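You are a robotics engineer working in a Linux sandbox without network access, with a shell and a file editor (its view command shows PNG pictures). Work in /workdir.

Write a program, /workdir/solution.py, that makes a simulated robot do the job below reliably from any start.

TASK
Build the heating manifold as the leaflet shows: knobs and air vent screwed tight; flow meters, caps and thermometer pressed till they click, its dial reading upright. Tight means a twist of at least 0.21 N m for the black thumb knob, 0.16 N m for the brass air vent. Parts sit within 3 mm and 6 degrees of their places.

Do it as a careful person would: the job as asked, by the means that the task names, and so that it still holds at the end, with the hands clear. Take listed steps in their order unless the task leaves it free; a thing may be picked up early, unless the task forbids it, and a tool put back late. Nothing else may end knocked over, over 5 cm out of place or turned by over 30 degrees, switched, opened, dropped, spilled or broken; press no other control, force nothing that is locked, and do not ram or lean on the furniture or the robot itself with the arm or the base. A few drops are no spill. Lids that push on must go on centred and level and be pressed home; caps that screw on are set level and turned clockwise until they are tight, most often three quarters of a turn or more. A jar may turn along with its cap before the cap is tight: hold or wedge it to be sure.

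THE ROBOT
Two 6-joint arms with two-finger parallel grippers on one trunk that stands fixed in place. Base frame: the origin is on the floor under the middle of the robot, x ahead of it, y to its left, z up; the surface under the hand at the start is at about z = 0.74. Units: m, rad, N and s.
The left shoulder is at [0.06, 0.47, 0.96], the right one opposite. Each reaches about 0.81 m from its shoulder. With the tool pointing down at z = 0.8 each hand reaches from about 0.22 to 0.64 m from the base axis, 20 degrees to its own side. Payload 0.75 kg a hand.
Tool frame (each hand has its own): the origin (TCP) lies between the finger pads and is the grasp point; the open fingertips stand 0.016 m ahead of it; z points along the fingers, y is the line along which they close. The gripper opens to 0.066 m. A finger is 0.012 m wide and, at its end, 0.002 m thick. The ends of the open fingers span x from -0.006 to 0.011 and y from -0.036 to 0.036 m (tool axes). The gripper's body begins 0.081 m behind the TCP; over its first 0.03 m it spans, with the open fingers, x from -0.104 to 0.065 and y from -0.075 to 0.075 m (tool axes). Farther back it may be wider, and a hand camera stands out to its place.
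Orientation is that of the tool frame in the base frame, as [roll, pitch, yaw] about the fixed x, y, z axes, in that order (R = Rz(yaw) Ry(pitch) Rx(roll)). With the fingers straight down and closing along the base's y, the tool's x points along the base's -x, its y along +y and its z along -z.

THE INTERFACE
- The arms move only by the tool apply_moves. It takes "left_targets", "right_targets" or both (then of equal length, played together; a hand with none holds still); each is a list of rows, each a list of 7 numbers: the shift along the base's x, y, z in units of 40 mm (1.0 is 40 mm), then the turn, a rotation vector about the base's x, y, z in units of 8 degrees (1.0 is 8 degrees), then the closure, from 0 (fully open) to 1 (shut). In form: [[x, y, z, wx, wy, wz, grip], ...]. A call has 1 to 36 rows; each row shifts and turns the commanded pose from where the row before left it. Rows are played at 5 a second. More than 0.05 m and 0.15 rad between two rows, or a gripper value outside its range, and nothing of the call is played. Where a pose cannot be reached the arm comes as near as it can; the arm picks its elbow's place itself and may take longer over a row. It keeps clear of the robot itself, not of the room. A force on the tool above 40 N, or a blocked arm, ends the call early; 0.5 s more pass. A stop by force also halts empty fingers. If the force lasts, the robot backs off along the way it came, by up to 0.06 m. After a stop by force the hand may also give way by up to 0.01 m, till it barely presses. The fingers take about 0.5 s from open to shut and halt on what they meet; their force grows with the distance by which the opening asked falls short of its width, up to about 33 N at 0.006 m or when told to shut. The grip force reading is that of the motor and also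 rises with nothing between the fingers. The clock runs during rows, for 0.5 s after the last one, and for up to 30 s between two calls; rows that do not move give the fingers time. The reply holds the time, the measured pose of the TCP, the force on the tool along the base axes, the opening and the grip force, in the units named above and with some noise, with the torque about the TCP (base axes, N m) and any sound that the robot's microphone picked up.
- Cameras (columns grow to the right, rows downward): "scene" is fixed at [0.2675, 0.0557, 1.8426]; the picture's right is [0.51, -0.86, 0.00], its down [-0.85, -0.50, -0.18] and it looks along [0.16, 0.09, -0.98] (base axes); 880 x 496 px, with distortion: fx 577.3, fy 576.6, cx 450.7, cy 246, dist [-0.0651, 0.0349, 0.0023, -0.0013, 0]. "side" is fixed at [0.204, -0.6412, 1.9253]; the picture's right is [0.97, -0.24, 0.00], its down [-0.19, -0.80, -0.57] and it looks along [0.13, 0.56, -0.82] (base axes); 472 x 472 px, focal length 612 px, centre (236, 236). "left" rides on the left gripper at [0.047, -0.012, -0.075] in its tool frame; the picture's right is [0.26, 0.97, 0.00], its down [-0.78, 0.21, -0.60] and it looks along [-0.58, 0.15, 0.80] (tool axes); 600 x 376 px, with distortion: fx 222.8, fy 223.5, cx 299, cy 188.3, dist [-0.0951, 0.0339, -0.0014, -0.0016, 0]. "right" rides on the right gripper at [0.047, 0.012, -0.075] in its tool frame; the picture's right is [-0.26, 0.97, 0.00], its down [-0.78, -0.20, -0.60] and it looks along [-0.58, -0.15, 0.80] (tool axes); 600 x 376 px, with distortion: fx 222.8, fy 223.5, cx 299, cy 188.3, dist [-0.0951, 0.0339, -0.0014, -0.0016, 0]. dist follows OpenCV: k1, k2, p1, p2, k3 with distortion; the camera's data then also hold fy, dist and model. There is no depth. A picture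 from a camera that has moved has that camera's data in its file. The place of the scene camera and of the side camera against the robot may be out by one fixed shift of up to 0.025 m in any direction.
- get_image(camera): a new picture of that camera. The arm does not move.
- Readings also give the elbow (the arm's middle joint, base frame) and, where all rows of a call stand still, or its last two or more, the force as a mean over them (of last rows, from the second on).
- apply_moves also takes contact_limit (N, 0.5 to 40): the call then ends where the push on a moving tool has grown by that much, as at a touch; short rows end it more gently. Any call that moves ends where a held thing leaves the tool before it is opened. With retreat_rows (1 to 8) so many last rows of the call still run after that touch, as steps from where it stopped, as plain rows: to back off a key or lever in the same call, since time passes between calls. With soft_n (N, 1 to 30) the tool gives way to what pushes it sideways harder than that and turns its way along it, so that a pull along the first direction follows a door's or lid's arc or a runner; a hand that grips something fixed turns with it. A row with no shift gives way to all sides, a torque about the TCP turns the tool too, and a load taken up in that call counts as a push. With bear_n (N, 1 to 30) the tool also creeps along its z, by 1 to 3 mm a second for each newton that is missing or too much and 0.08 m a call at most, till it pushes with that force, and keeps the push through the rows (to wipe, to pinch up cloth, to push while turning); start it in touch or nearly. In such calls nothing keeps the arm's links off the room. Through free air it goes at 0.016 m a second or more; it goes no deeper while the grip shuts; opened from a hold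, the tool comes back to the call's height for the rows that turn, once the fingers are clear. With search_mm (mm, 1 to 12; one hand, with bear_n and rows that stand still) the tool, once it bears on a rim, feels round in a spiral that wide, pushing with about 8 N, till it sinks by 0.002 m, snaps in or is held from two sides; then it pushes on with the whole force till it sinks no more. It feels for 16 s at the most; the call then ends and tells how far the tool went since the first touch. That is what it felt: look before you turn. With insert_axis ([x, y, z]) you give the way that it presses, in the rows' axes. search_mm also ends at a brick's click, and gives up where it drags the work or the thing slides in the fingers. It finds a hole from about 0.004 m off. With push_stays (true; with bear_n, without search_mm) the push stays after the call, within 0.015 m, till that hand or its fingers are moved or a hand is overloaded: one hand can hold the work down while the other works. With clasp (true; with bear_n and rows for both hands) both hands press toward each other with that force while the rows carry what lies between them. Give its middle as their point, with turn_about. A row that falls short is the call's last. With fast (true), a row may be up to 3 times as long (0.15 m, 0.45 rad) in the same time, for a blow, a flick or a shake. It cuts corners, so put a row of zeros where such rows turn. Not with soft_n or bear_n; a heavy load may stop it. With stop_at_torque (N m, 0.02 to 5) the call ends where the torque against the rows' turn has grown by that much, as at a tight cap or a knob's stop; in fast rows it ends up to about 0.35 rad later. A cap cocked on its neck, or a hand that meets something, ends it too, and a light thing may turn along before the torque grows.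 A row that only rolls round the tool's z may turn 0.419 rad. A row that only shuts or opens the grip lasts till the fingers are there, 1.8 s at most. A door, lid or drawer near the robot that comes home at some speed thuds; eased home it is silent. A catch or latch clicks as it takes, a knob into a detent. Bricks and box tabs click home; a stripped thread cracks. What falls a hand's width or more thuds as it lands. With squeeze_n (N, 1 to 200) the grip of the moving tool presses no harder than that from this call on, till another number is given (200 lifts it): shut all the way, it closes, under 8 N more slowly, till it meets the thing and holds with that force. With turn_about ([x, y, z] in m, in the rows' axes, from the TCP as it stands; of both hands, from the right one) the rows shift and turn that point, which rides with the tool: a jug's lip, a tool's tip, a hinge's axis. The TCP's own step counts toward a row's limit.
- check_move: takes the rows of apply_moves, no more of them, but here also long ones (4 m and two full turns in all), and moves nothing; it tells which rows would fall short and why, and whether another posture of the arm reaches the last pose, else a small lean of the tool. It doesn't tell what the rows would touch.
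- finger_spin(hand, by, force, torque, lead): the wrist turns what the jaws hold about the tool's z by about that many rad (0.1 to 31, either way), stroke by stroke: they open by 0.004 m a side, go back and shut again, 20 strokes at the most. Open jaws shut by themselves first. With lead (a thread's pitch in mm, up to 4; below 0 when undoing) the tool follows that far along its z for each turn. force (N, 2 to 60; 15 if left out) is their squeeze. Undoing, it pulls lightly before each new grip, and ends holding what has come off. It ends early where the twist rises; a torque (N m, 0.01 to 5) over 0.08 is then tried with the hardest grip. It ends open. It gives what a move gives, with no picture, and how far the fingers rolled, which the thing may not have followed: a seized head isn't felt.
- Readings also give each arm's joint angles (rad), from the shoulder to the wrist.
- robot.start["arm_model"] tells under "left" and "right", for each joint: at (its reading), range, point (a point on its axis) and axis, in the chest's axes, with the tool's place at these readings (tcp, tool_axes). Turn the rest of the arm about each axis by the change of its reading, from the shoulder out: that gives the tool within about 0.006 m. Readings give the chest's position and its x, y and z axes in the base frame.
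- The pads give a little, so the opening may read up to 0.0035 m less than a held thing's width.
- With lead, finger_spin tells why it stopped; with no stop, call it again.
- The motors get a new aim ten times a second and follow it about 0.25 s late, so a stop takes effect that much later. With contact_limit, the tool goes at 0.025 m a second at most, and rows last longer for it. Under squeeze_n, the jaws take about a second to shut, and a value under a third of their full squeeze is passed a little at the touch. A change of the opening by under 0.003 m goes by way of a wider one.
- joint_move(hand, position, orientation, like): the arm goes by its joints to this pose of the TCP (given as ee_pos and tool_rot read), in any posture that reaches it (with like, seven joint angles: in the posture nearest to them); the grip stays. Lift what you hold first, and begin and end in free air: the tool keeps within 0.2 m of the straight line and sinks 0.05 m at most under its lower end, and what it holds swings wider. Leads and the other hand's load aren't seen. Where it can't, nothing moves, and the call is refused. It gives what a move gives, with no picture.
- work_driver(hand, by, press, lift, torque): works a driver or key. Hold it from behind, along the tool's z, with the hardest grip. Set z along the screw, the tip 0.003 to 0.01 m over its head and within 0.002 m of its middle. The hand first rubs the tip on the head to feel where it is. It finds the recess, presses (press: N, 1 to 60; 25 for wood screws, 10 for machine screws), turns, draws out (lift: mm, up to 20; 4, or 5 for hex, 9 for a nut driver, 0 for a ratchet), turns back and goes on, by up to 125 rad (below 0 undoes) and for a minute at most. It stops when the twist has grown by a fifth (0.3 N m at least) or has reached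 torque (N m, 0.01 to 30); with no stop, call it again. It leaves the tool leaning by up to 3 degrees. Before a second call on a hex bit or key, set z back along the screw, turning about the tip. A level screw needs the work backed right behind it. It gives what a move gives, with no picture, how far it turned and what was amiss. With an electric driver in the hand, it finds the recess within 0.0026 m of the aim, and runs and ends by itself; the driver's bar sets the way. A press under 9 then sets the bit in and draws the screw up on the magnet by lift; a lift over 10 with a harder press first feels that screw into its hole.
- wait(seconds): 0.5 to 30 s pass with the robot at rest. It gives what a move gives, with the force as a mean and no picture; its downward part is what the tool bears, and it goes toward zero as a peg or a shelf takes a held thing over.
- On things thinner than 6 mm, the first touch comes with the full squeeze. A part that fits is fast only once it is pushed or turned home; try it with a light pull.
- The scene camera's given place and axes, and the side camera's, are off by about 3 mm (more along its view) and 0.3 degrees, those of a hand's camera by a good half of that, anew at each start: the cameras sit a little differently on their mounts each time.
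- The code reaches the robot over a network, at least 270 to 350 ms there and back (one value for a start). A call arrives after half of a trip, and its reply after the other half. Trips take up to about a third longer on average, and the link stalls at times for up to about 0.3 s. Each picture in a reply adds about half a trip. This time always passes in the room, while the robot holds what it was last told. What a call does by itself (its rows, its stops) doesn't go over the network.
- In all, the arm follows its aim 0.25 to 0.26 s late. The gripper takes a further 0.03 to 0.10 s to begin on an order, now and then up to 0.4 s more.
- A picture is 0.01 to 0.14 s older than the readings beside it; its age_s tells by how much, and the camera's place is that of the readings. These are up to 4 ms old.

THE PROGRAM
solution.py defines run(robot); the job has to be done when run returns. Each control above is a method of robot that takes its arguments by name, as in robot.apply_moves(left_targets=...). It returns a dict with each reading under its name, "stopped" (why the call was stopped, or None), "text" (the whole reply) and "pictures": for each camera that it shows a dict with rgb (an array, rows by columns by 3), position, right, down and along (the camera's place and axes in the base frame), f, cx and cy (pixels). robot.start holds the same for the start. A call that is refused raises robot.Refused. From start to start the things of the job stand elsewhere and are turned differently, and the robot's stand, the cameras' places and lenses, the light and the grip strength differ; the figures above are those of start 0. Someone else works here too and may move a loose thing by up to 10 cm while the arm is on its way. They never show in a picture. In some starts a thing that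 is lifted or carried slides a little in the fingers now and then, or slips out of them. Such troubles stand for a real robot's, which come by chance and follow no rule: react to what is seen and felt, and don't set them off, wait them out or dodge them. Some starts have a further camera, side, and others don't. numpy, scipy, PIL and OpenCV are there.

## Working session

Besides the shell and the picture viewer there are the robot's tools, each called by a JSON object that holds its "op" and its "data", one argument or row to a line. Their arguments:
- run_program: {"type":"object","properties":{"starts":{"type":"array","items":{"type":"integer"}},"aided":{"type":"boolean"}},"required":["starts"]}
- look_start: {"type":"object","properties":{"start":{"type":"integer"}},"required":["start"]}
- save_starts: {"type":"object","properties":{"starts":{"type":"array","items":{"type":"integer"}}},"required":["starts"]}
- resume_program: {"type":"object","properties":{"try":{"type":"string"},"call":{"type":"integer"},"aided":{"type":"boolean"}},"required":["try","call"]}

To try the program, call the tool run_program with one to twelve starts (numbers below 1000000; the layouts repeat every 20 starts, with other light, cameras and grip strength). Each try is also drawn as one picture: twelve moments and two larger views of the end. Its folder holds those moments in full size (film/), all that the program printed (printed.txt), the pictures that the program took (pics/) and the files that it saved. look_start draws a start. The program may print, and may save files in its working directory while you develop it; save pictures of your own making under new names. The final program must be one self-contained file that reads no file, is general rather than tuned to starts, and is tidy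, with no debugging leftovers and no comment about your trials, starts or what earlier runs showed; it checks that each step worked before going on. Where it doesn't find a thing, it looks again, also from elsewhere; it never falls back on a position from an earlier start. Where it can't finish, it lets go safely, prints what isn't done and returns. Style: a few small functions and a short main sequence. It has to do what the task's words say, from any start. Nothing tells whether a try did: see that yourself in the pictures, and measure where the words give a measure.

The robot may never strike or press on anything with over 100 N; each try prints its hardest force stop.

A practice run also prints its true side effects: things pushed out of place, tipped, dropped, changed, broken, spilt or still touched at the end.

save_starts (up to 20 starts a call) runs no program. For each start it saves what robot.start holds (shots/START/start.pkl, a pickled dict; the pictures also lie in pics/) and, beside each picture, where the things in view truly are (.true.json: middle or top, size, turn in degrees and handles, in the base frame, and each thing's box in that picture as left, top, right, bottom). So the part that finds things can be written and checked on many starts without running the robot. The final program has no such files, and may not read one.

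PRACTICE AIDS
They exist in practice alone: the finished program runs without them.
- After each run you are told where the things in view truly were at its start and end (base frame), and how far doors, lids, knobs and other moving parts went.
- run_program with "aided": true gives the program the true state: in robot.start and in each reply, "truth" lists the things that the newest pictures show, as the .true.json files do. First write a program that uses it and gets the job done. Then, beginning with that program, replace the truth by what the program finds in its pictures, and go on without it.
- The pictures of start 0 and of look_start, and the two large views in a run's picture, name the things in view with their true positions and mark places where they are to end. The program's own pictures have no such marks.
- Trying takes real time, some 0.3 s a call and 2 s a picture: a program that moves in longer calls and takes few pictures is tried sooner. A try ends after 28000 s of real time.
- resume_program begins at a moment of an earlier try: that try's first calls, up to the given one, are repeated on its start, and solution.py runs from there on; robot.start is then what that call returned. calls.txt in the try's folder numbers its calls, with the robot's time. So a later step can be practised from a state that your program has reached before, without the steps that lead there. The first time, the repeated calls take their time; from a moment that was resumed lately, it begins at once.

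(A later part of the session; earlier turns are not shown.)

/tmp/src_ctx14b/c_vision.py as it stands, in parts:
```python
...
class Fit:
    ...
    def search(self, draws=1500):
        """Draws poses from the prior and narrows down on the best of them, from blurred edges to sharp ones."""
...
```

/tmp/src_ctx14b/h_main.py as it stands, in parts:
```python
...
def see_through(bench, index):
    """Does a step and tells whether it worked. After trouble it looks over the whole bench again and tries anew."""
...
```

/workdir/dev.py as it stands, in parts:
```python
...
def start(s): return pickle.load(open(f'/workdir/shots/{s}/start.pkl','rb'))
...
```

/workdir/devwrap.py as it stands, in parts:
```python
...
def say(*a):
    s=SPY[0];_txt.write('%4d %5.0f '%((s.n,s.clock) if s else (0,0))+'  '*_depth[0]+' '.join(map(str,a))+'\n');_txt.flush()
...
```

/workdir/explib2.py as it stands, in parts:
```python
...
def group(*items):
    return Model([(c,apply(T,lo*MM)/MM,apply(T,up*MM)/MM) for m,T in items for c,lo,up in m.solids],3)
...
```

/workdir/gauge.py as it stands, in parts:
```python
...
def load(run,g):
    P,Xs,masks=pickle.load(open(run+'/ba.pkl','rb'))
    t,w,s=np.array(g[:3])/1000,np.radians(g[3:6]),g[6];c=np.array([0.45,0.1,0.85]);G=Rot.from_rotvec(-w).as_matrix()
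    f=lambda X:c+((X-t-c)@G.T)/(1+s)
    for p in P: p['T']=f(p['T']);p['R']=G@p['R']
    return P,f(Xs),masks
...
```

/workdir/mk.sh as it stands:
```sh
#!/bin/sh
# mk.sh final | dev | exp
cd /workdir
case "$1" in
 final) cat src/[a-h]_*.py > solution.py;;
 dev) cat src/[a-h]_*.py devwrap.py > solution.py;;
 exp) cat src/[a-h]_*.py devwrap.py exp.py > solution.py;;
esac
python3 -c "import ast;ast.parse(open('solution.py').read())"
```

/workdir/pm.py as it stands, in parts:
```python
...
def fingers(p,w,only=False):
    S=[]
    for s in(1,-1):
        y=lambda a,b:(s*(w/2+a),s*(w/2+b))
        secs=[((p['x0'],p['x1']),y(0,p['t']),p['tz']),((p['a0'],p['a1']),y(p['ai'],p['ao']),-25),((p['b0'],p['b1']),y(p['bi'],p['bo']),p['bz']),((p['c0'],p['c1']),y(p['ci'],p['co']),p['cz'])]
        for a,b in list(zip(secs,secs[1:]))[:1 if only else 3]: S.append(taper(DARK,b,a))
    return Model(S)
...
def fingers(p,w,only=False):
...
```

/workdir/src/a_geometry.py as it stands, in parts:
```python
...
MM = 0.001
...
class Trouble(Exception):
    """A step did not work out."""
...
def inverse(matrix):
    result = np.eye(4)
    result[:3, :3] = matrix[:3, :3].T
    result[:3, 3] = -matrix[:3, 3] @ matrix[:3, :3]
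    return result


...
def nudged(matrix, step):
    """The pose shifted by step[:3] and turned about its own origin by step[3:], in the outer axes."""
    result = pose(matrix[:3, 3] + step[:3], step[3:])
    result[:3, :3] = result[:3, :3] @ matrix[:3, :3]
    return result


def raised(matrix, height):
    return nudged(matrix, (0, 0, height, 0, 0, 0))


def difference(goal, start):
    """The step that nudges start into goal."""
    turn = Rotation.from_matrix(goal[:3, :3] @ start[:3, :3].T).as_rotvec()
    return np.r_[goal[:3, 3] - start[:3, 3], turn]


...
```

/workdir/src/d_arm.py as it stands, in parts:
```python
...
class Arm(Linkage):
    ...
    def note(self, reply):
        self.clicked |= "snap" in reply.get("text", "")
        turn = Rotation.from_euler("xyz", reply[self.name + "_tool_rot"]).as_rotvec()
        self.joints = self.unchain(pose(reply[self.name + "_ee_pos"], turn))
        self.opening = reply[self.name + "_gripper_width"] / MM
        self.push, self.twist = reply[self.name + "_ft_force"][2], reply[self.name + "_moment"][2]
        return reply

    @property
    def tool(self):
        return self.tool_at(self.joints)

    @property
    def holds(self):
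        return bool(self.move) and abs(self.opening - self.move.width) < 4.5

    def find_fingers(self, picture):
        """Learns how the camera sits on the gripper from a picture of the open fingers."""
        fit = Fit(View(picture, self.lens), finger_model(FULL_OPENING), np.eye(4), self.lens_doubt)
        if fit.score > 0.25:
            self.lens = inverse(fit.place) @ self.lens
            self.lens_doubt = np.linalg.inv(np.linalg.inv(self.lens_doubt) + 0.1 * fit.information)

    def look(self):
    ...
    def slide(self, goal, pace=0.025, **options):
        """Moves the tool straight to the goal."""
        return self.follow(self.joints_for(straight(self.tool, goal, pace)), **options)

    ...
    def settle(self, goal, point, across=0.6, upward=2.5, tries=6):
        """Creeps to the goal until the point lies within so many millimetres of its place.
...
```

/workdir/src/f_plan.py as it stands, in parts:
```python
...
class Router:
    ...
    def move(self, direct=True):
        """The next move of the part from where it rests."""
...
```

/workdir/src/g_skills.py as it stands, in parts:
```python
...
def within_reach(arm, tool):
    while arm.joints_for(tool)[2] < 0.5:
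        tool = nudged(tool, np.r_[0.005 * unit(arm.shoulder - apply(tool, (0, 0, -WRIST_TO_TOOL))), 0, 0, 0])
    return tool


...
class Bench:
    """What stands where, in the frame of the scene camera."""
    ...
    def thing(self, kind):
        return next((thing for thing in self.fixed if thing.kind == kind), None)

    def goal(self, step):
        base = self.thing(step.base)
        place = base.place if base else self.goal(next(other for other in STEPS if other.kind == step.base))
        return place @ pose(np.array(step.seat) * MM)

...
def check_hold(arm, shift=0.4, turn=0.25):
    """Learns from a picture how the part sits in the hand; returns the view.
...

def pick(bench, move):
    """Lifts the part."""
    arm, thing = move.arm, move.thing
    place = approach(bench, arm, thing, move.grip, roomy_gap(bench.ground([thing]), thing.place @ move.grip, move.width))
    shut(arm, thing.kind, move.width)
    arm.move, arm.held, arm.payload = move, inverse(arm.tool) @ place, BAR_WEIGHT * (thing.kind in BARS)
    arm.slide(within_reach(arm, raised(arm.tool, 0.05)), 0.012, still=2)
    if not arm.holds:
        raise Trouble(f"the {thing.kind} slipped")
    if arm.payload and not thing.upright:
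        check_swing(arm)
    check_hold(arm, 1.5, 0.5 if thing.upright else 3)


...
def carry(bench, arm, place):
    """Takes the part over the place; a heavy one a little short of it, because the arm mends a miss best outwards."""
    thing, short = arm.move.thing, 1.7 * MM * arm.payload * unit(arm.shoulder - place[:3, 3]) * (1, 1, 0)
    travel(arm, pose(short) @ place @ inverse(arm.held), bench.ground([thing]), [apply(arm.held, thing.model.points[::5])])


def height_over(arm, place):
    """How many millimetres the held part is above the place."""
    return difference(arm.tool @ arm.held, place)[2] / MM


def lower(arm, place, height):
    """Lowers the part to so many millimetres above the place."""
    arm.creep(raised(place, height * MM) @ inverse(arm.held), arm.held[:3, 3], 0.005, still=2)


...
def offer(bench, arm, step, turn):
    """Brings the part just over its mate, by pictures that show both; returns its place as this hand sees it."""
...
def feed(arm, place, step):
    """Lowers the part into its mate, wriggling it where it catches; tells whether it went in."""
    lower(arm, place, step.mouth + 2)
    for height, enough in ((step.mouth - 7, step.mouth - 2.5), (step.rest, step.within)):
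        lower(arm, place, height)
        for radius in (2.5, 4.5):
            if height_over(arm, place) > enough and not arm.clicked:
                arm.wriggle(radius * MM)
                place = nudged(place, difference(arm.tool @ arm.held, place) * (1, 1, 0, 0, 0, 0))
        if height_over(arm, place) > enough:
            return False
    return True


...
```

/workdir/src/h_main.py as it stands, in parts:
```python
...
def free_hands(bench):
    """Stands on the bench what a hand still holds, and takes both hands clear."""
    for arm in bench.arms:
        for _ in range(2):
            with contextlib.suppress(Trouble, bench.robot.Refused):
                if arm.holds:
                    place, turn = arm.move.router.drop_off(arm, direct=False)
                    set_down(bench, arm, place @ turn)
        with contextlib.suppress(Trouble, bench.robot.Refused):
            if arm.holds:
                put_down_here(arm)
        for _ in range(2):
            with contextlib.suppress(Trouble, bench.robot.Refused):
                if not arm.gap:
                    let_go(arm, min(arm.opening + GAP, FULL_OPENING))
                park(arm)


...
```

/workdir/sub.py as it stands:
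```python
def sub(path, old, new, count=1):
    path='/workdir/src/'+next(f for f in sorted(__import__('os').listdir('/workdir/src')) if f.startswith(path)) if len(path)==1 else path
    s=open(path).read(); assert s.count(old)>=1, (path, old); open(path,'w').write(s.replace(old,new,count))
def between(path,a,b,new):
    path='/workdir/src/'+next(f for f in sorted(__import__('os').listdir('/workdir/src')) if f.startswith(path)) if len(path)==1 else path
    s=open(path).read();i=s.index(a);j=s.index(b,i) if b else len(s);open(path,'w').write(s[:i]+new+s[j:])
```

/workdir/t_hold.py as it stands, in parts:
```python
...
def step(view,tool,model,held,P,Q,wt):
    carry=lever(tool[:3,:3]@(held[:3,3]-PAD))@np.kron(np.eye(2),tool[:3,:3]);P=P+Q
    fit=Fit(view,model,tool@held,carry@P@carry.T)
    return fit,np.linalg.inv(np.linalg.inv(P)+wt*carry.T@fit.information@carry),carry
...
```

```bash
cd /workdir && grep -n -i -A12 'def bridge\|"bridge"' src/b_models.py | head -50; grep -n -i "stud\|SADDLE" src/b_models.py | head; python3 - <<'EOF'
import glob,re,collections
for f in sorted(glob.glob('/workdir/runs/0[3-4]*/log.txt')):
    t=open(f).read().split('\n');i=0
    while i<len(t):
        if re.search(r'insert [LR] bridge',t[i]):
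            j=i
            while j<len(t) and not re.search('let_go|TROUBLE',t[j]): j+=1
            seg='\n'.join(t[i:j+1]);k=(seg.count(' feed '),seg.count('wriggle'))
            if k[0]>=1 and k[1]>=1:
                s=[l for l in t[i:j+1] if 'settle' in l][0];a=t.index(s)
                print(f.split('/')[3],t[i].split()[0],t[i].split()[3],re.search(r'\|(\S+ \S+)',s).group(1))
                print('   ',' ; '.join(('W' if 'wriggle' in l else '')+re.sub(r'\|.*\]w','w',l.split('->')[1].strip()).replace('  ',' ') for l in t[a+1:j] if 'lower' in l or 'wriggle' in l))
                print('       seat',[l.split('bridge')[1] for l in t[j:j+6] if 'fit#' in l and 'bridge' in l][:1])
            i=j
        i+=1
EOF
```

```text
71:    "bridge": Model([block(GREY, (-58, 58), (-10, 10), (7, 15)), block(GREY, (53, 58), (-10, 10), (0, 7)),
72-                     block(GREY, (-58, -53), (-10, 10), (0, 7)), bore(3.6, 15), bore(3.6, 6.9)]),
73-    "knob": turned((BRASS, 8, 0, 5.3), (DARK, 14.5, 5.3, 18.1), more=[bore(3, 18.1), bore(3, -0.1)]),
74-    "vent": turned((BRASS, 5.6, 0, 12.4), (BRASS, 10.3, 12.4, 18.6), (BRASS, 13.2, 18.6, 20.5, 14.8), (BRASS, 14.8, 20.5, 49),
75-                   (BRASS, 15.6, 49, 57), (DARK, 4, 57, 65)),
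76-    "flow meter": turned((BRASS, 5.7, 0, 12.8), (BRASS, 10.3, 12.8, 18), (RED, 9.6, 18, 28.3), (WHITE, 7.75, 28.3, 56.2),
77-                         (WHITE, 7.75, 56.2, 58.5, 5.6)),
78-    "insert": turned((BRASS, 5.7, 0, 12), (BRASS, 9, 12, 24), (GREY, 1.6, 24, 28)),
79-    "cap": turned((BLUE, 14.3, 0, 32.2), (BLUE, 14.3, 32.2, 35.2, 12.2), more=[bore(11.5, -0.1)]),
80-    "thermometer": turned((BRASS, 5.9, 0, 13), (GREY, 7.2, 13, 21.5), (WHITE, 16.2, 21.5, 21.6), (GREY, 16.3, 21.6, 23.2, 17.9),
81-                          (GREY, 17.9, 23.2, 33.9), (WHITE, 17.5, 33.9, DIAL)),
82-}
6:SLOT, SADDLE = 37, 122
7:PLATE_TOP, SADDLE_TOP, STUD_TOP, BAR_HEIGHT, PORT_TOP = 12, 24, 76, 30, 44
15:        y = (end * (SADDLE - 10), end * (SADDLE + 10))
16:        solids += [block(GREY, (-60, 60), y, (PLATE_TOP, SADDLE_TOP)), block(GREY, (-21.4, 21.4), y, (SADDLE_TOP, 33)),
18:                   drum(GREY, 3, (36, STUD_TOP), (0, end * SADDLE), 12)]
22:                       block(GREY, (row * 52.6, row * 60), y, (SADDLE_TOP, 33)),
032_start243 150 L 10.8 -0.3
    [0.6 0.9 24.3w19.9 F[ 2 -1 3] ; [-0.3 0.4 14.1w19.9 F[ 2 -2 3] ; [1.4 -0.4 5.1w19.9 F[ 0 -1 9] ; W[0.7 1.2 2.8w19.9 F[-6 4 2] ; W[-0.4 0.6 -2.3w19.9 F[ 2 -2 4]
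       seat [' 0.61/0.85 [-0.5 -0.2 -0.8|0.2 0.3 0.2]']
032_start243 176 R 25.8 1.0
    [0.6 0.4 25.4w19.4 F[-6 -5 2] ; [2.7 2.7 22.3w19.4 F[2 3 6] ; W[-0.1 -0.3 15.8w19.3 F[-10 -10  1] ; [1.6 1.2 5.5w19.3 F[-1 0 7] ; W[1.9 0.8 0.7w19.7 F[-1 -2 1]
       seat [' 0.73/0.73 [-0.1 0.7 -1.0|-0.9 0.2 0.2]']
032_start244 138 L 1.3 -0.6
    [0.4 0.8 25.5w19.4 F[-2 2 2] ; [1.7 -0.5 16.2w19.4 F[1 0 3] ; [2.0 -0.8 5.9w19.4 F[ 0 0 12] ; W[0.9 -0.2 3.5w19.4 F[-4 4 2] ; W[0.6 0.7 -0.5w19.4 F[0 0 2]
       seat [' 0.69/0.98 [-0.1 0.7 -2.4|-0.6 0.9 0.1]']
032_start245 129 L 1.2 -0.1
    [-0.3 -0.2 25.6w19.4 F[-3 2 2] ; [1.2 -0.5 21.0w19.6 F[-4 2 10] ; W[2.1 -0.7 20.0w19.5 F[-3 2 5] ; W[1.5 -0.1 15.6w19.5 F[ 2 -2 1] ; [0.2 -0.4 4.2w19.5 F[-1 0 9] ; W[1.6 -0.5 4.2w19.4 F[-9 6 3] ; W[1.8 -0.3 -1.1w19.4 F[-3 2 2]
       seat [' 0.64/0.85 [-0.2 0.2 -1.7|-0.2 0.4 -0.3]']
032_start245 166 R -0.6 -0.4
    [-1.3 -0.1 24.1w19.8 F[-3 -2 4] ; [1.9 1.2 16.1w19.8 F[1 1 4] ; [1.7 1.2 5.2w19.8 F[ 8 8 10] ; W[1.7 1.1 3.0w19.8 F[-6 -5 -1] ; W[-3.1 1.1 -5.1w19.8 F[-1 0 5]
       seat [' 0.62/0.84 [0.9 -0.0 0.6|0.4 -0.4 0.4]']
032_start251 187 L 0.9 -0.3
    [-1.4 0.1 23.3w19.4 F[ 2 -1 3] ; [-0.8 -0.0 15.0w19.4 F[-2 1 2] ; [0.2 -0.9 5.3w19.7 F[-2 1 11] ; W[0.9 0.3 2.1w19.7 F[-1 0 2]
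       seat [' 0.56/0.83 [-1.7 0.2 -0.2|-0.0 0.6 0.6]']
032_start258 267 R 25.2 0.2
    [0.1 0.6 25.8w19.3 F[1 1 3] ; [-0.6 -0.1 15.1w19.3 F[1 2 3] ; [1.3 0.5 5.7w19.3 F[-1 0 10] ; W[1.0 -0.8 2.3w19.3 F[0 0 2]
       seat [' 0.63/0.73 [0.0 -0.6 -0.9|-0.5 0.1 -0.5]']
035_start1046 205 L 0.3 -1.1
    [-0.5 0.0 25.5w19.4 F[-2 1 2] ; [-0.2 0.1 16.0w19.4 F[ 1 -1 3] ; [1.2 -0.4 4.3w19.4 F[ 0 0 11] ; W[1.3 -1.0 3.3w19.4 F[-2 2 3] ; W[-0.7 0.1 -2.7w19.4 F[-4 2 0]
       seat [' 0.70/0.99 [-0.4 0.5 -2.2|-0.2 0.3 0.3]']
035_start1062 145 L 0.7 -0.7
    [0.2 -0.1 23.7w19.6 F[ 0 -1 3] ; [-0.6 -0.1 14.7w19.6 F[ 1 -1 3] ; [0.7 -0.4 5.5w19.6 F[-1 1 12] ; W[1.0 -0.8 4.5w19.6 F[-4 2 3] ; W[-0.1 -0.0 2.2w19.6 F[-5 3 2]
       seat [' 0.63/0.92 [-1.3 -0.6 -1.5|-0.1 0.7 -0.3]']
036_start1266 315 L -0.3 -0.3
    [1.7 1.0 25.9w19.7 F[0 0 2] ; [0.2 0.9 14.8w19.7 F[ 1 -1 3] ; [1.6 0.6 4.3w19.7 F[ 0 0 11] ; W[1.4 0.7 4.3w19.7 F[-10  8  4] ; W[0.2 1.2 -0.7w19.7 F[-1 2 2]
       seat [' 0.62/0.97 [-0.4 0.6 -2.1|0.3 0.5 0.2]']
036_start1269 216 L -0.1 0.2
    [-0.4 0.6 23.5w19.3 F[-7 4 1] ; [3.6 -1.6 20.1w19.3 F[1 0 7] ; W[2.3 -1.1 19.2w19.3 F[-2 2 4] ; [3.2 0.1 0.3w16.4 F[ 1 -1 5]
       seat [' 0.40/0.89 [2.0 -0.0 14.7|0.1 0.3 -0.4]']
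036_start1269 314 L -0.1 0.9
    [-0.6 -0.3 22.2w19.4 F[-7 4 1] ; [3.3 -1.8 20.7w19.4 F[ 1 -1 7] ; W[3.6 -1.9 20.2w19.4 F[-5 3 5] ; W[1.9 0.4 15.6w19.4 F[0 0 3] ; [1.3 -0.0 -1.6w19.4 F[0 0 4]
       seat [' 0.61/0.91 [1.7 0.6 -1.1|-0.3 -0.4 0.6]']
036_start1275 135 L 0.7 0.3
    [-0.3 -0.4 25.1w19.5 F[ 1 -1 2] ; [0.4 0.8 16.0w19.5 F[-3 1 2] ; [1.1 -0.4 4.4w19.5 F[-1 0 11] ; W[2.0 -0.4 2.1w19.5 F[ 3 -1 2]
       seat [' 0.69/0.87 [-0.9 -0.2 -0.7|0.3 0.3 0.1]']
036_start1277 149 L 0.0 -0.0
    [0.4 -0.1 24.1w19.4 F[ 2 -1 3] ; [-0.5 0.7 14.9w19.4 F[ 0 -1 3] ; [0.5 0.1 4.8w19.4 F[-2 2 10] ; W[-0.1 0.5 1.3w19.4 F[-7 5 2]
       seat [' 0.63/0.90 [-2.3 0.1 -0.9|-0.0 0.3 -0.1]']
042_start280 141 L 1.3 -0.3
    [0.4 0.6 24.7w19.5 F[0 0 3] ; [0.4 0.2 15.6w19.5 F[0 0 3] ; [1.1 0.1 5.2w19.4 F[-3 1 10] ; W[1.3 0.2 3.1w19.3 F[-2 1 2] ; W[-1.1 0.3 -2.3w19.4 F[ 1 -1 4]
       seat [' 0.68/0.92 [-0.7 0.1 -1.4|0.4 0.5 -0.5]']
042_start284 129 L 0.1 0.2
    [1.2 -1.1 26.2w19.7 F[0 0 3] ; [1.6 -1.3 20.3w19.7 F[-1 1 9] ; W[2.0 -0.7 19.8w19.7 F[ 4 -2 7] ; W[-0.4 1.1 16.1w19.7 F[-7 5 1] ; [0.9 -1.8 3.4w19.7 F[1 0 7] ; W[0.5 0.4 0.7w19.7 F[-2 2 2]
       seat [' 0.53/0.87 [-1.9 0.1 0.2|-0.3 0.9 0.1]']
042_start284 159 R 18.0 1.0
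    [0.9 1.5 25.3w19.5 F[1 1 2] ; [1.1 1.3 21.8w19.4 F[-1 0 8] ; W[-0.7 1.0 17.9w19.4 F[1 1 2] ; [1.2 0.1 5.9w19.4 F[-3 -2 8] ; W[0.1 -0.1 1.6w19.4 F[-7 -8 2]
       seat [' 0.65/0.74 [-1.5 -0.0 -0.2|-0.5 0.2 -0.2]']
```

```bash
cd /workdir && python3 - <<'EOF'
import glob,re,pickle,numpy as np
for f in sorted(glob.glob('/workdir/runs/0[3-4]*/log.txt')):
    t=open(f).read().split('\n')
    for i,l in enumerate(t):
        if 'TROUBLE' in l and 'force' in l:
            st=[x for x in t[:i] if 'do_step' in x][-1].split()[-1]
            print(f.split('/')[3],'step',st,' '.join(l.split())[:70])
        if 'TROUBLE' in l and 'slipped' in l:
            L=pickle.load(open(f.replace('.txt','.pkl'),'rb'));n=int(l.split()[0]);r=[c for c in L['calls'] if c[0]==n][0]
            h='left' if 'left_targets' in r[2] else 'right';print('   slip',f.split('/')[3],l.split(':')[1],r[3][h+'_gripper_width'])
EOF
grep -n "do_step" runs/042_start284/log.txt | cut -c1-40; ./ll 042 284 600 701 110 | grep -v fit# | tail -42
python3 - <<'EOF'
for s in ('280','284'):
    t=[l.split() for l in open(f'/workdir/runs/041_start{s}/calls.txt')]
    print(s,len(t),set(len(x) for x in t))
EOF
```

```text
031_start1102 step 2 640 1489 TROUBLE in travel : stopped in row 7 (left hand): the force o
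031_start1102 step 2 641 1491 TROUBLE in travel : stopped in row 7 (left hand): the force o
031_start1109 step 2 330 681 TROUBLE in lower : stopped in row 6 (left hand): the force on 
031_start1109 step 2 331 684 TROUBLE in travel : stopped in row 6 (left hand): the force on
031_start1109 step 2 332 685 TROUBLE in travel : stopped in row 3 (left hand): the force on
032_start256 step 6 672 1613 TROUBLE in swivel : stopped in row 6 (right hand): the force 
   slip 036_start1275  the insert slipped 0.0
038_start1304 step 0 165 503 TROUBLE in travel : stopped in row 3 (left hand): the force on
038_start1304 step 0 167 508 TROUBLE in travel : stopped in row 1 (left hand): the force on
038_start1306 step 0 139 449 TROUBLE in travel : stopped in row 3 (left hand): the force on
039_start1302 step 0 138 392 TROUBLE in travel : stopped in row 5 (left hand): the force on
039_start1305 step 0 102 330 TROUBLE in travel : stopped in row 13 (left hand): the force o
039_start1305 step 0 103 335 TROUBLE in travel : stopped in row 21 (left hand): the force o
039_start1313 step 0 234 636 TROUBLE in travel : stopped in row 12 (left hand): the force o
039_start1313 step 0 235 640 TROUBLE in travel : stopped in row 12 (left hand): the force o
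73:  37   111 do_step 0
116:  59   177 do_step 1
159:  93   242 do_step 2
228: 146   363 do_step 3
270: 179   433 do_step 4
423: 323   828 do_step 5
613: 528  1309 do_step 6
650 swivel R -90 003 -> False (503.6 -37.4 850.3|41.2 -3.1 y-178.2)w29.6 F[ -9 -12 4] M0.20
652 swivel R 90.32 0.007105 -> False (502.3 -37.9 857.5|0.5 41.5 y-88.4)w43.6 F[-11 -7 2] M-0.19
654 settle R (503.6 -40 852.7|0 41 y-90) -> True [0.4 1.1 -0.2|0.6 1 -0.2]
655 shut R vent 29 -> w30.7 F[-9 -5 2]
656 swivel R -90 003 -> False (499.8 -37.5 852|40.1 -2.6 y-177.5)w30.7 F[ -9 -12 5] M0.18
658 swivel R 89.5 0.006845 -> False (500.4 -41.1 855.8|1 40.3 y-89)w42.9 F[-10 -7 1] M07
660 settle R (503.5 -39.2 852|0 41 y-90) -> True [-0.3 1.4 0.7|0.3 -0.2 0]
661 shut R vent 29 -> w30.8 F[-8 -5 3]
662 swivel R -90 003 -> False (500.9 -37.8 850.8|40.6 -2.4 y-178.5)w30.6 F[-11 -14 5] M0.13
664 swivel R 90.36 0.007047 -> False (502.7 -41 856.9|-0.6 40.6 y-89.6)w43.6 F[-11 -8 1] M-0.11
666 settle R (503.4 -39.1 851.9|0 41 y-90) -> True [0.4 -0.4 -1.4|-0.4 -0.7 -0.1]
667 shut R vent 29 -> w30.6 F[-2 -2 4]
668 swivel R -90 003 -> False (503.5 -37.5 852.1|41.8 -1.8 y-176.2)w30.2 F[-4 -9 3] M0.34
670 swivel R 90.11 0.003532 -> False (501.1 -38.6 852.6|-0.9 41.3 y-90.9)w43 F[-11 -7 2] M-0.17
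672 settle R (503.4 -38.3 851.7|0 41 y-90) -> True [-0.6 -0.3 -1|-0.4 -0.1 0.1]
673 shut R vent 29 -> w30.7 F[-7 -5 4]
674 !! apply_moves stopped in row 3 (right hand): the torque grew by the amount asked | 
674 swivel R -90 003 -> True (502.8 -36.8 851.7|1.2 41 y-91.3)w30 F[-5 0 -3] M-0.31
676 swivel R 0.1232 0.002694 -> False (502.5 -37.1 855|0.4 41.2 y-90.1)w44.1 F[ 7 5 -2] M0.17
678 settle R (503.4 -38.5 851.5|0 41 y-90) -> True [0.3 0.7 -2|0.5 0.8 -0.1]
679 shut R vent 29 -> w30.7 F[5 3 1]
680 !! apply_moves stopped in row 8 (right hand): the torque grew by the amount asked | 
680 swivel R -90 003 -> True (504.8 -35 852|23.4 31.5 y-123.4)w29.2 F[ 1 2 -7] M-0.34
682 swivel R 33.75 0.003712 -> False (503.6 -37.5 847.9|1.3 40.6 y-88.9)w43.3 F[-9 -7 2] M06
685 settle R (503.5 -37.9 851.4|0 41 y-90) -> True [0.6 -0.4 1.6|-0.1 -0.2 -0.1]
686 shut R vent 29 -> w29.2 F[-8 -6 2]
687 !! apply_moves stopped in row 4 (right hand): the torque grew by the amount asked | 
687 swivel R -90 003 -> True (503.7 -34.5 849.8|10.4 39.5 y-104.2)w28.9 F[-4 -1 -4] M-0.31
689 swivel R 14.94 0.004827 -> False (501.8 -36.4 847.2|-0.5 41 y-89.4)w42.7 F[-10 -6 2] M-0.16
694 settle R (503.5 -38 851.4|0 41 y-90) -> True [1 -0.1 0.9|-0.1 -0.3 -0.1]
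695 shut R vent 29 -> w29.5 F[ 0 -1 2]
696 !! apply_moves stopped in row 5 (right hand): the torque grew by the amount asked | 
696 swivel R -90 003 -> True (503.5 -35.9 850.1|15.1 37.4 y-111)w29 F[-1 1 -4] M-0.19
696 nip_up R
697 swivel R -7 -> False (504.2 -34.7 849.6|18.9 34.9 y-115.8)w28.9 F[12 10 -5] M0.48
697 -> True
699 let_go R 43 -> 
699 -> R
699 check_seat R vent(505.5 -37.1 799 y0) vent@(0, -84, 32)
700 -> cpu5
700 free_hands 
701 travel R (9.3 -226.6 1008 y-79) -> [-4.2 -3.5 -14.9|-1.3 0.3 -0.3]
280 1307 {4}
284 1212 {4}
```

```bash
cd /workdir && ./ll 032 256 655 675 130 | grep -v fit#; python3 - <<'EOF'
for s in ('280','284'):
    t=[l.split() for l in open(f'/workdir/runs/041_start{s}/calls.txt')]
    T=[float(x[1]) for x in t]
    # surveys: runs of alternating long moves and pictures
    i=40
    while i<len(t)-16:
        if all(t[i+2*k][3]=='get_image' and T[i+2*k+1]-T[i+2*k]>3 for k in range(6)):
            print(s,'survey at',t[i][0],' '.join('%s%.1f'%('I' if t[j][3]=='get_image' else '',T[j]-T[j-1]) for j in range(i-24,i+1)));i+=36
        i+=1
EOF
```

```text
656 settle R (497.5 -44.9 851.7|0 41 y-90) -> False [1.3 1 3.2|0.9 -0.6 0]
657 shut R vent 29 -> w28.9 F[-1 -2 3]
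658 swivel R -90 003 -> False (496.6 -44.3 848|40.2 -2 y-177.7)w29.4 F[-3 -7 0]
660 swivel R 89.95 0.006641 -> False (494.5 -47.3 851.6|0 39.9 y-90.7)w43.3 F[-11 -7 1]
662 settle R (498 -44.5 851.3|0 41 y-90) -> True [-0.1 0.7 -1.2|0.1 1.1 0.1]
663 shut R vent 29 -> w30.7 F[-9 -6 2]
664 !! apply_moves stopped in row 4 (right hand): the torque grew by the amount asked | 
664 swivel R -90 003 -> True (497.2 -40.8 851.7|9.7 38.8 y-101.9)w29.2 F[-5 0 -4]
666 swivel R 13.22 0.002753 -> False (494.9 -42.2 846.9|0.1 40.3 y-88.4)w43.1 F[-12 -8 2]
670 settle R (498 -44.3 851.3|0 41 y-90) -> True [-0.3 -0.1 -2.3|-0.7 0.9 -0.1]
671 shut R vent 29 -> w30.3 F[1 0 4]
672 !! apply_moves stopped in row 6 (right hand): the force on the tool passed its limit at 40 N  | 
672 TROUBLE in swivel : stopped in row 6 (right hand): the force on the tool passed its limit at 40 N 
672 free_hands 
674 let_go R 38.3 -> 
675 travel R (9.3 -226.6 1008 y-79) -> [-4.4 -2.5 -19.5|-1.3 0.1 -0.1]
675 survey 6
280 survey at 576 1.5 6.9 2.0 4.6 I0.4 1.4 1.8 7.6 1.3 4.6 I0.4 1.4 1.7 1.3 1.4 I0.3 1.9 1.4 1.2 1.2 3.2 1.3 1.8 6.9 I0.4
280 survey at 641 1.2 1.3 1.6 1.5 1.2 1.3 1.2 1.2 2.2 1.2 1.5 I0.3 1.8 1.5 1.4 1.3 2.4 1.6 1.7 1.6 1.4 1.2 1.9 7.0 I0.4
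284 survey at 635 4.7 1.2 4.5 I0.4 1.5 1.3 6.6 1.2 4.6 I0.3 1.4 1.8 2.1 1.2 1.7 I0.4 1.9 1.5 1.4 1.3 2.7 2.0 1.8 6.7 I0.5
284 survey at 942 4.2 2.4 I0.3 2.3 I0.3 1.7 1.3 1.6 1.7 1.7 1.2 1.9 I0.5 4.2 I0.4 1.7 1.6 I0.3 1.7 1.2 2.3 1.3 1.8 6.4 I0.4
284 survey at 1005 1.6 I0.3 1.6 1.3 1.2 1.3 1.3 1.3 2.2 I0.4 8.5 3.3 I0.3 2.1 1.8 1.5 1.4 1.5 1.6 1.6 1.2 1.9 8.2 1.2 I0.3
```

```bash
cd /workdir && cat > /tmp/ed.py <<'EOF'
exec(open('sub.py').read())
sub('g','''    """Lowers the part into its mate, wriggling it where it catches; tells whether it went in."""
    lower(arm, place, step.mouth + 2)
    for height, enough in ((step.mouth - 7, step.mouth - 2.5), (step.rest, step.within)):
''','''    """Lowers the part into its mate, wriggling it where it catches; tells whether it went in.

    A bridge is held lightly, so it goes down in shorter stages, lest the stud push it through the fingers.
    """
    lower(arm, place, step.mouth + 2)
    stages = [(step.mouth - depth, step.mouth - depth + 4.5) for depth in ((7, 10) if step.kind == "bridge" else (7,))]
    for height, enough in (*stages, (step.rest, step.within)):
''')
sub('g','''        if height_over(arm, place) > enough:
            return False
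''','''        if height_over(arm, place) > enough or not arm.holds:
            return False
''')
sub('g','''        arm.slide(within_reach(arm, raised(arm.tool, 0.05)), 0.012, still=2)
        check_hold(arm, 1, 0.7)
''','''        lift(arm)
        check_hold(arm, 1, 0.7)
''')
sub('g','''    arm.slide(within_reach(arm, raised(arm.tool, 0.05)), 0.012, still=2)
    if not arm.holds:
        raise Trouble(f"the {thing.kind} slipped")
''','''    lift(arm)
''')
sub('g','''def pick(bench, move):
    """Lifts the part."""
''','''def lift(arm):
    arm.slide(within_reach(arm, raised(arm.tool, 0.05)), 0.012, still=2)
    if not arm.holds:
        raise Trouble(f"the {arm.move.thing.kind} slipped")


def pick(bench, move):
    """Takes the part up."""
''')
sub('d','''    @property
    def holds(self):
''','''    @property
    def laden(self):
        """Whether a part is between the fingers, even if it has turned there."""
        return bool(self.move) and self.opening > 4

    @property
    def holds(self):
''')
sub('h','''                if arm.holds:
                    place''','''                if arm.laden:
                    place''')
sub('h','''            if arm.holds:
                put_down_here''','''            if arm.laden:
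                put_down_here''')
EOF
python3 /tmp/ed.py && grep -n "holds\|laden" src/*.py | cut -c1-140
cat > exp.py <<'EOF'

import re
N=int(re.search(r'start(\d+)',os.getcwd()).group(1));_insert=insert;rng=np.random.default_rng(N)
def misser(bench,arm,step,turn):
    global insert
    if step.kind!='bridge': return _insert(bench,arm,step,turn)
    insert=_insert;arm.clicked=False
    carry(bench,arm,raised(bench.goal(step)@turn,(step.mouth+40)*MM))
    for k in range(4):
        true=offer(bench,arm,step,turn);a=rng.uniform(0,6.28);r=rng.uniform(1.5,4);dz=rng.choice([0,2.5])
        place=nudged(true,np.array([r*np.cos(a),r*np.sin(a),dz,0,0,0])*MM)
        arm.settle(raised(place,(step.mouth+7)*MM)@inverse(arm.held),arm.held[:3,3],upward=3.5)
        before=arm.held;entered=feed(arm,place,step);h0=height_over(arm,true)
        say('SAMPLE off %.1f %.1f %.1f entered %s h %.1f w %.1f'%(r*np.cos(a),r*np.sin(a),dz,entered,h0,arm.opening))
        lift(arm);check_hold(arm,1,.7);say('SAMPLE slid',st(difference(arm.held,before)))
    return _insert(bench,arm,step,turn)
TRIES_PER_STEP=3
def MAIN(robot):
    global insert
    bench=Bench(robot)
    for i in range(4):
        insert=misser
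        if not see_through(bench,i): print('FAILED',i);return
    print('bridges in')
EOF
sh mk.sh exp
```

```text
src/d_arm.py:171:    def laden(self):
src/d_arm.py:176:    def holds(self):
src/d_arm.py:219:        """Steers through joint angles, leading the shoulder by what its friction holds back.
src/g_skills.py:242:    if not arm.holds:
src/g_skills.py:364:        if height_over(arm, place) > enough or not arm.holds:
src/h_main.py:47:    """Stands on the bench what a hand still holds, and takes both hands clear."""
src/h_main.py:51:                if arm.laden:
src/h_main.py:55:            if arm.laden:
```

{"op": "run_program", "data": {
  "starts": [1410,1405,1409,1400]
}}

```text
start 1410: the program ran to its end; ended at 791 s after 355 calls; force stops 0; side effects: none; picture: runs/043_start1410/film.png
truly, at the start (base frame, m): red-banded supply bar middle [0.336, 0.05, 0.762], turned -90.0 degrees; blue-banded return bar middle [0.269, 0.051, 0.762], turned 92.0 degrees; clamp bridge middle [0.312, -0.232, 0.747], turned 2.0 degrees; clamp bridge middle [0.329, -0.129, 0.747], turned 104.0 degrees; brass valve insert middle [0.389, 0.133, 0.754], turned -128.0 degrees; brass valve insert middle [0.324, 0.455, 0.754], turned 49.0 degrees; brass valve insert middle [0.57, 0.193, 0.754], turned 148.0 degrees; brass valve insert middle [0.61, 0.252, 0.754], turned 126.0 degrees; black thumb knob middle [0.386, -0.186, 0.749], turned 23.0 degrees; black thumb knob middle [0.45, -0.143, 0.749], turned 3.0 degrees; flow meter middle [0.481, 0.425, 0.769], turned 29.0 degrees; blue valve cap middle [0.592, -0.008, 0.757], turned -1.0 degrees; flow meter middle [0.228, 0.407, 0.769], turned 124.0 degrees; blue valve cap middle [0.592, -0.315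, 0.757], turned -171.0 degrees; flow meter middle [0.257, 0.4, 0.75], turned 170.0 degrees; blue valve cap middle [0.45, -0.199, 0.757], turned -180.0 degrees
truly, at the end (base frame, m): red-banded supply bar middle [0.506, 0.05, 0.786], turned -90.0 degrees; blue-banded return bar middle [0.432, 0.05, 0.786], turned -90.0 degrees; clamp bridge middle [0.477, -0.072, 0.794], turned -90.0 degrees; clamp bridge middle [0.475, 0.172, 0.794], turned -89.0 degrees; brass valve insert middle [0.389, 0.133, 0.754], turned -128.0 degrees; brass valve insert middle [0.324, 0.455, 0.754], turned 49.0 degrees; brass valve insert middle [0.57, 0.193, 0.754], turned 148.0 degrees; brass valve insert middle [0.61, 0.252, 0.754], turned 126.0 degrees; black thumb knob middle [0.386, -0.186, 0.749], turned 23.0 degrees; black thumb knob middle [0.45, -0.143, 0.749], turned 3.0 degrees; flow meter middle [0.481, 0.425, 0.769], turned 29.0 degrees; blue valve cap middle [0.589, -0.169, 0.757], turned 27.0 degrees; flow meter middle [0.228, 0.407, 0.769], turned 124.0 degrees; blue valve cap middle [0.592, -0.315, 0.757], turned -171.0 degrees; flow meter middle [0.257, 0.4, 0.75], turned 170.0 degrees; blue valve cap middle [0.45, -0.199, 0.757], turned -180.0 degrees
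Step 2, return bar: the return bar is not where it was
bridges in
calls 355 clock 791 real 762 cpu 91 rss 270

start 1405: the program ran to its end; ended at 785 s after 371 calls; force stops 0; side effects: none; picture: runs/043_start1405/film.png
truly, at the start (base frame, m): red-banded supply bar middle [0.335, 0.05, 0.762], turned -90.0 degrees; blue-banded return bar middle [0.257, -0.023, 0.762], turned 96.0 degrees; clamp bridge middle [0.383, -0.002, 0.747], turned -1.0 degrees; clamp bridge middle [0.235, -0.253, 0.747], turned 8.0 degrees; brass valve insert middle [0.42, 0.372, 0.754], turned 102.0 degrees; brass valve insert middle [0.23, 0.221, 0.754], turned -21.0 degrees; brass valve insert middle [0.608, 0.254, 0.754], turned -49.0 degrees; brass valve insert middle [0.432, 0.216, 0.754], turned -96.0 degrees; black thumb knob middle [0.671, -0.175, 0.749], turned -138.0 degrees; black thumb knob middle [0.437, -0.287, 0.749], turned -67.0 degrees; flow meter middle [0.59, 0.404, 0.769], turned 95.0 degrees; blue valve cap middle [0.439, -0.176, 0.757], turned 142.0 degrees; flow meter middle [0.538, 0.404, 0.75], turned 2.0 degrees; blue valve cap middle [0.317, -0.255, 0.757], turned -176.0 degrees; flow meter middle [0.224, 0.35, 0.769], turned -68.0 degrees; blue valve cap middle [0.602, 0.151, 0.757], turned 69.0 degrees
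truly, at the end (base frame, m): red-banded supply bar middle [0.505, 0.05, 0.786], turned -90.0 degrees; blue-banded return bar middle [0.432, 0.049, 0.786], turned -90.0 degrees; clamp bridge middle [0.475, 0.172, 0.794], turned 90.0 degrees; clamp bridge middle [0.475, -0.072, 0.794], turned 90.0 degrees; brass valve insert middle [0.42, 0.372, 0.754], turned 102.0 degrees; brass valve insert middle [0.23, 0.221, 0.754], turned -21.0 degrees; brass valve insert middle [0.608, 0.254, 0.754], turned -49.0 degrees; brass valve insert middle [0.432, 0.216, 0.754], turned -96.0 degrees; black thumb knob middle [0.671, -0.175, 0.749], turned -138.0 degrees; black thumb knob middle [0.437, -0.287, 0.749], turned -67.0 degrees; flow meter middle [0.59, 0.404, 0.769], turned 95.0 degrees; blue valve cap middle [0.439, -0.176, 0.757], turned 142.0 degrees; flow meter middle [0.538, 0.404, 0.75], turned 2.0 degrees; blue valve cap middle [0.317, -0.255, 0.757], turned -176.0 degrees; flow meter middle [0.224, 0.35, 0.769], turned -68.0 degrees; blue valve cap middle [0.602, 0.151, 0.757], turned 69.0 degrees
Step 4, bridge: the bridge slipped
bridges in
calls 371 clock 785 real 773 cpu 82 rss 264

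start 1409: the program ran to its end; ended at 771 s after 345 calls; force stops 0; side effects: none; picture: runs/043_start1409/film.png
truly, at the start (base frame, m): red-banded supply bar middle [0.348, 0.096, 0.762], turned -91.0 degrees; blue-banded return bar middle [0.259, 0.123, 0.762], turned -84.0 degrees; clamp bridge middle [0.515, -0.198, 0.747], turned 1.0 degrees; clamp bridge middle [0.621, -0.225, 0.747], turned 171.0 degrees; brass valve insert middle [0.319, 0.473, 0.754], turned -137.0 degrees; brass valve insert middle [0.579, 0.185, 0.754], turned 174.0 degrees; brass valve insert middle [0.207, 0.379, 0.754], turned 93.0 degrees; brass valve insert middle [0.615, 0.341, 0.754], turned -139.0 degrees; black thumb knob middle [0.358, -0.162, 0.749], turned 127.0 degrees; black thumb knob middle [0.605, -0.015, 0.749], turned 150.0 degrees; flow meter middle [0.374, 0.453, 0.769], turned 35.0 degrees; blue valve cap middle [0.314, -0.259, 0.757], turned 83.0 degrees; flow meter middle [0.595, 0.267, 0.769], turned 149.0 degrees; blue valve cap middle [0.442, -0.122, 0.757], turned -58.0 degrees; flow meter middle [0.212, 0.33, 0.769], turned -154.0 degrees; blue valve cap middle [0.569, -0.121, 0.757], turned 100.0 degrees
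truly, at the end (base frame, m): red-banded supply bar middle [0.505, 0.1, 0.786], turned -90.0 degrees; blue-banded return bar middle [0.431, 0.101, 0.786], turned -90.0 degrees; clamp bridge middle [0.476, 0.222, 0.794], turned -90.0 degrees; clamp bridge middle [0.476, -0.021, 0.794], turned 90.0 degrees; brass valve insert middle [0.319, 0.473, 0.754], turned -137.0 degrees; brass valve insert middle [0.579, 0.185, 0.754], turned 174.0 degrees; brass valve insert middle [0.207, 0.379, 0.754], turned 93.0 degrees; brass valve insert middle [0.615, 0.341, 0.754], turned -139.0 degrees; black thumb knob middle [0.358, -0.162, 0.749], turned 127.0 degrees; black thumb knob middle [0.489, 0.555, 0.749], turned -30.0 degrees; flow meter middle [0.374, 0.453, 0.769], turned 35.0 degrees; blue valve cap middle [0.314, -0.259, 0.757], turned 83.0 degrees; flow meter middle [0.595, 0.267, 0.769], turned 149.0 degrees; blue valve cap middle [0.442, -0.122, 0.757], turned -58.0 degrees; flow meter middle [0.212, 0.33, 0.769], turned -154.0 degrees; blue valve cap middle [0.569, -0.121, 0.757], turned 100.0 degrees
Step 3, bridge: the bridge slipped
bridges in
calls 345 clock 770 real 751 cpu 81 rss 244

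start 1400: the program ran to its end; ended at 724 s after 310 calls; force stops 0; side effects: none; picture: runs/043_start1400/film.png
truly, at the start (base frame, m): red-banded supply bar middle [0.374, 0.113, 0.762], turned -92.0 degrees; blue-banded return bar middle [0.29, 0.049, 0.762], turned -86.0 degrees; clamp bridge middle [0.331, -0.21, 0.747], turned 17.0 degrees; clamp bridge middle [0.5, -0.119, 0.747], turned 98.0 degrees; brass valve insert middle [0.367, 0.492, 0.754], turned -83.0 degrees; brass valve insert middle [0.518, 0.265, 0.754], turned -8.0 degrees; brass valve insert middle [0.428, 0.056, 0.754], turned -10.0 degrees; brass valve insert middle [0.468, 0.516, 0.754], turned -95.0 degrees; black thumb knob middle [0.644, -0.203, 0.749], turned 107.0 degrees; black thumb knob middle [0.64, -0.092, 0.749], turned -36.0 degrees; flow meter middle [0.255, 0.349, 0.769], turned 24.0 degrees; blue valve cap middle [0.515, -0.217, 0.757], turned -168.0 degrees; flow meter middle [0.271, 0.276, 0.769], turned 14.0 degrees; blue valve cap middle [0.639, 0.044, 0.757], turned -170.0 degrees; flow meter middle [0.286, 0.43, 0.769], turned -91.0 degrees; blue valve cap middle [0.41, -0.175, 0.757], turned -148.0 degrees
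truly, at the end (base frame, m): red-banded supply bar middle [0.555, 0.1, 0.786], turned -90.0 degrees; blue-banded return bar middle [0.481, 0.101, 0.786], turned -90.0 degrees; clamp bridge middle [0.36, 0.086, 0.747], turned 159.0 degrees; clamp bridge middle [0.526, 0.222, 0.794], turned -91.0 degrees; brass valve insert middle [0.367, 0.492, 0.754], turned -83.0 degrees; brass valve insert middle [0.518, 0.265, 0.754], turned -8.0 degrees; brass valve insert middle [0.428, 0.056, 0.754], turned -10.0 degrees; brass valve insert middle [0.468, 0.516, 0.754], turned -95.0 degrees; black thumb knob middle [0.644, -0.203, 0.749], turned 107.0 degrees; black thumb knob middle [0.64, -0.092, 0.749], turned -36.0 degrees; flow meter middle [0.255, 0.349, 0.769], turned 24.0 degrees; blue valve cap middle [0.515, -0.217, 0.757], turned -168.0 degrees; flow meter middle [0.271, 0.276, 0.769], turned 14.0 degrees; blue valve cap middle [0.655, 0.412, 0.757], turned -172.0 degrees; flow meter middle [0.286, 0.43, 0.769], turned -91.0 degrees; blue valve cap middle [0.41, -0.175, 0.757], turned -148.0 degrees
Step 1, supply bar: the cap is not where it was
Step 4, bridge: the bridge does not sit well in the hand
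Step 4, bridge: the right hand fell short
Step 4, bridge: the right hand fell short
FAILED 3
calls 310 clock 724 real 695 cpu 90 rss 256
```

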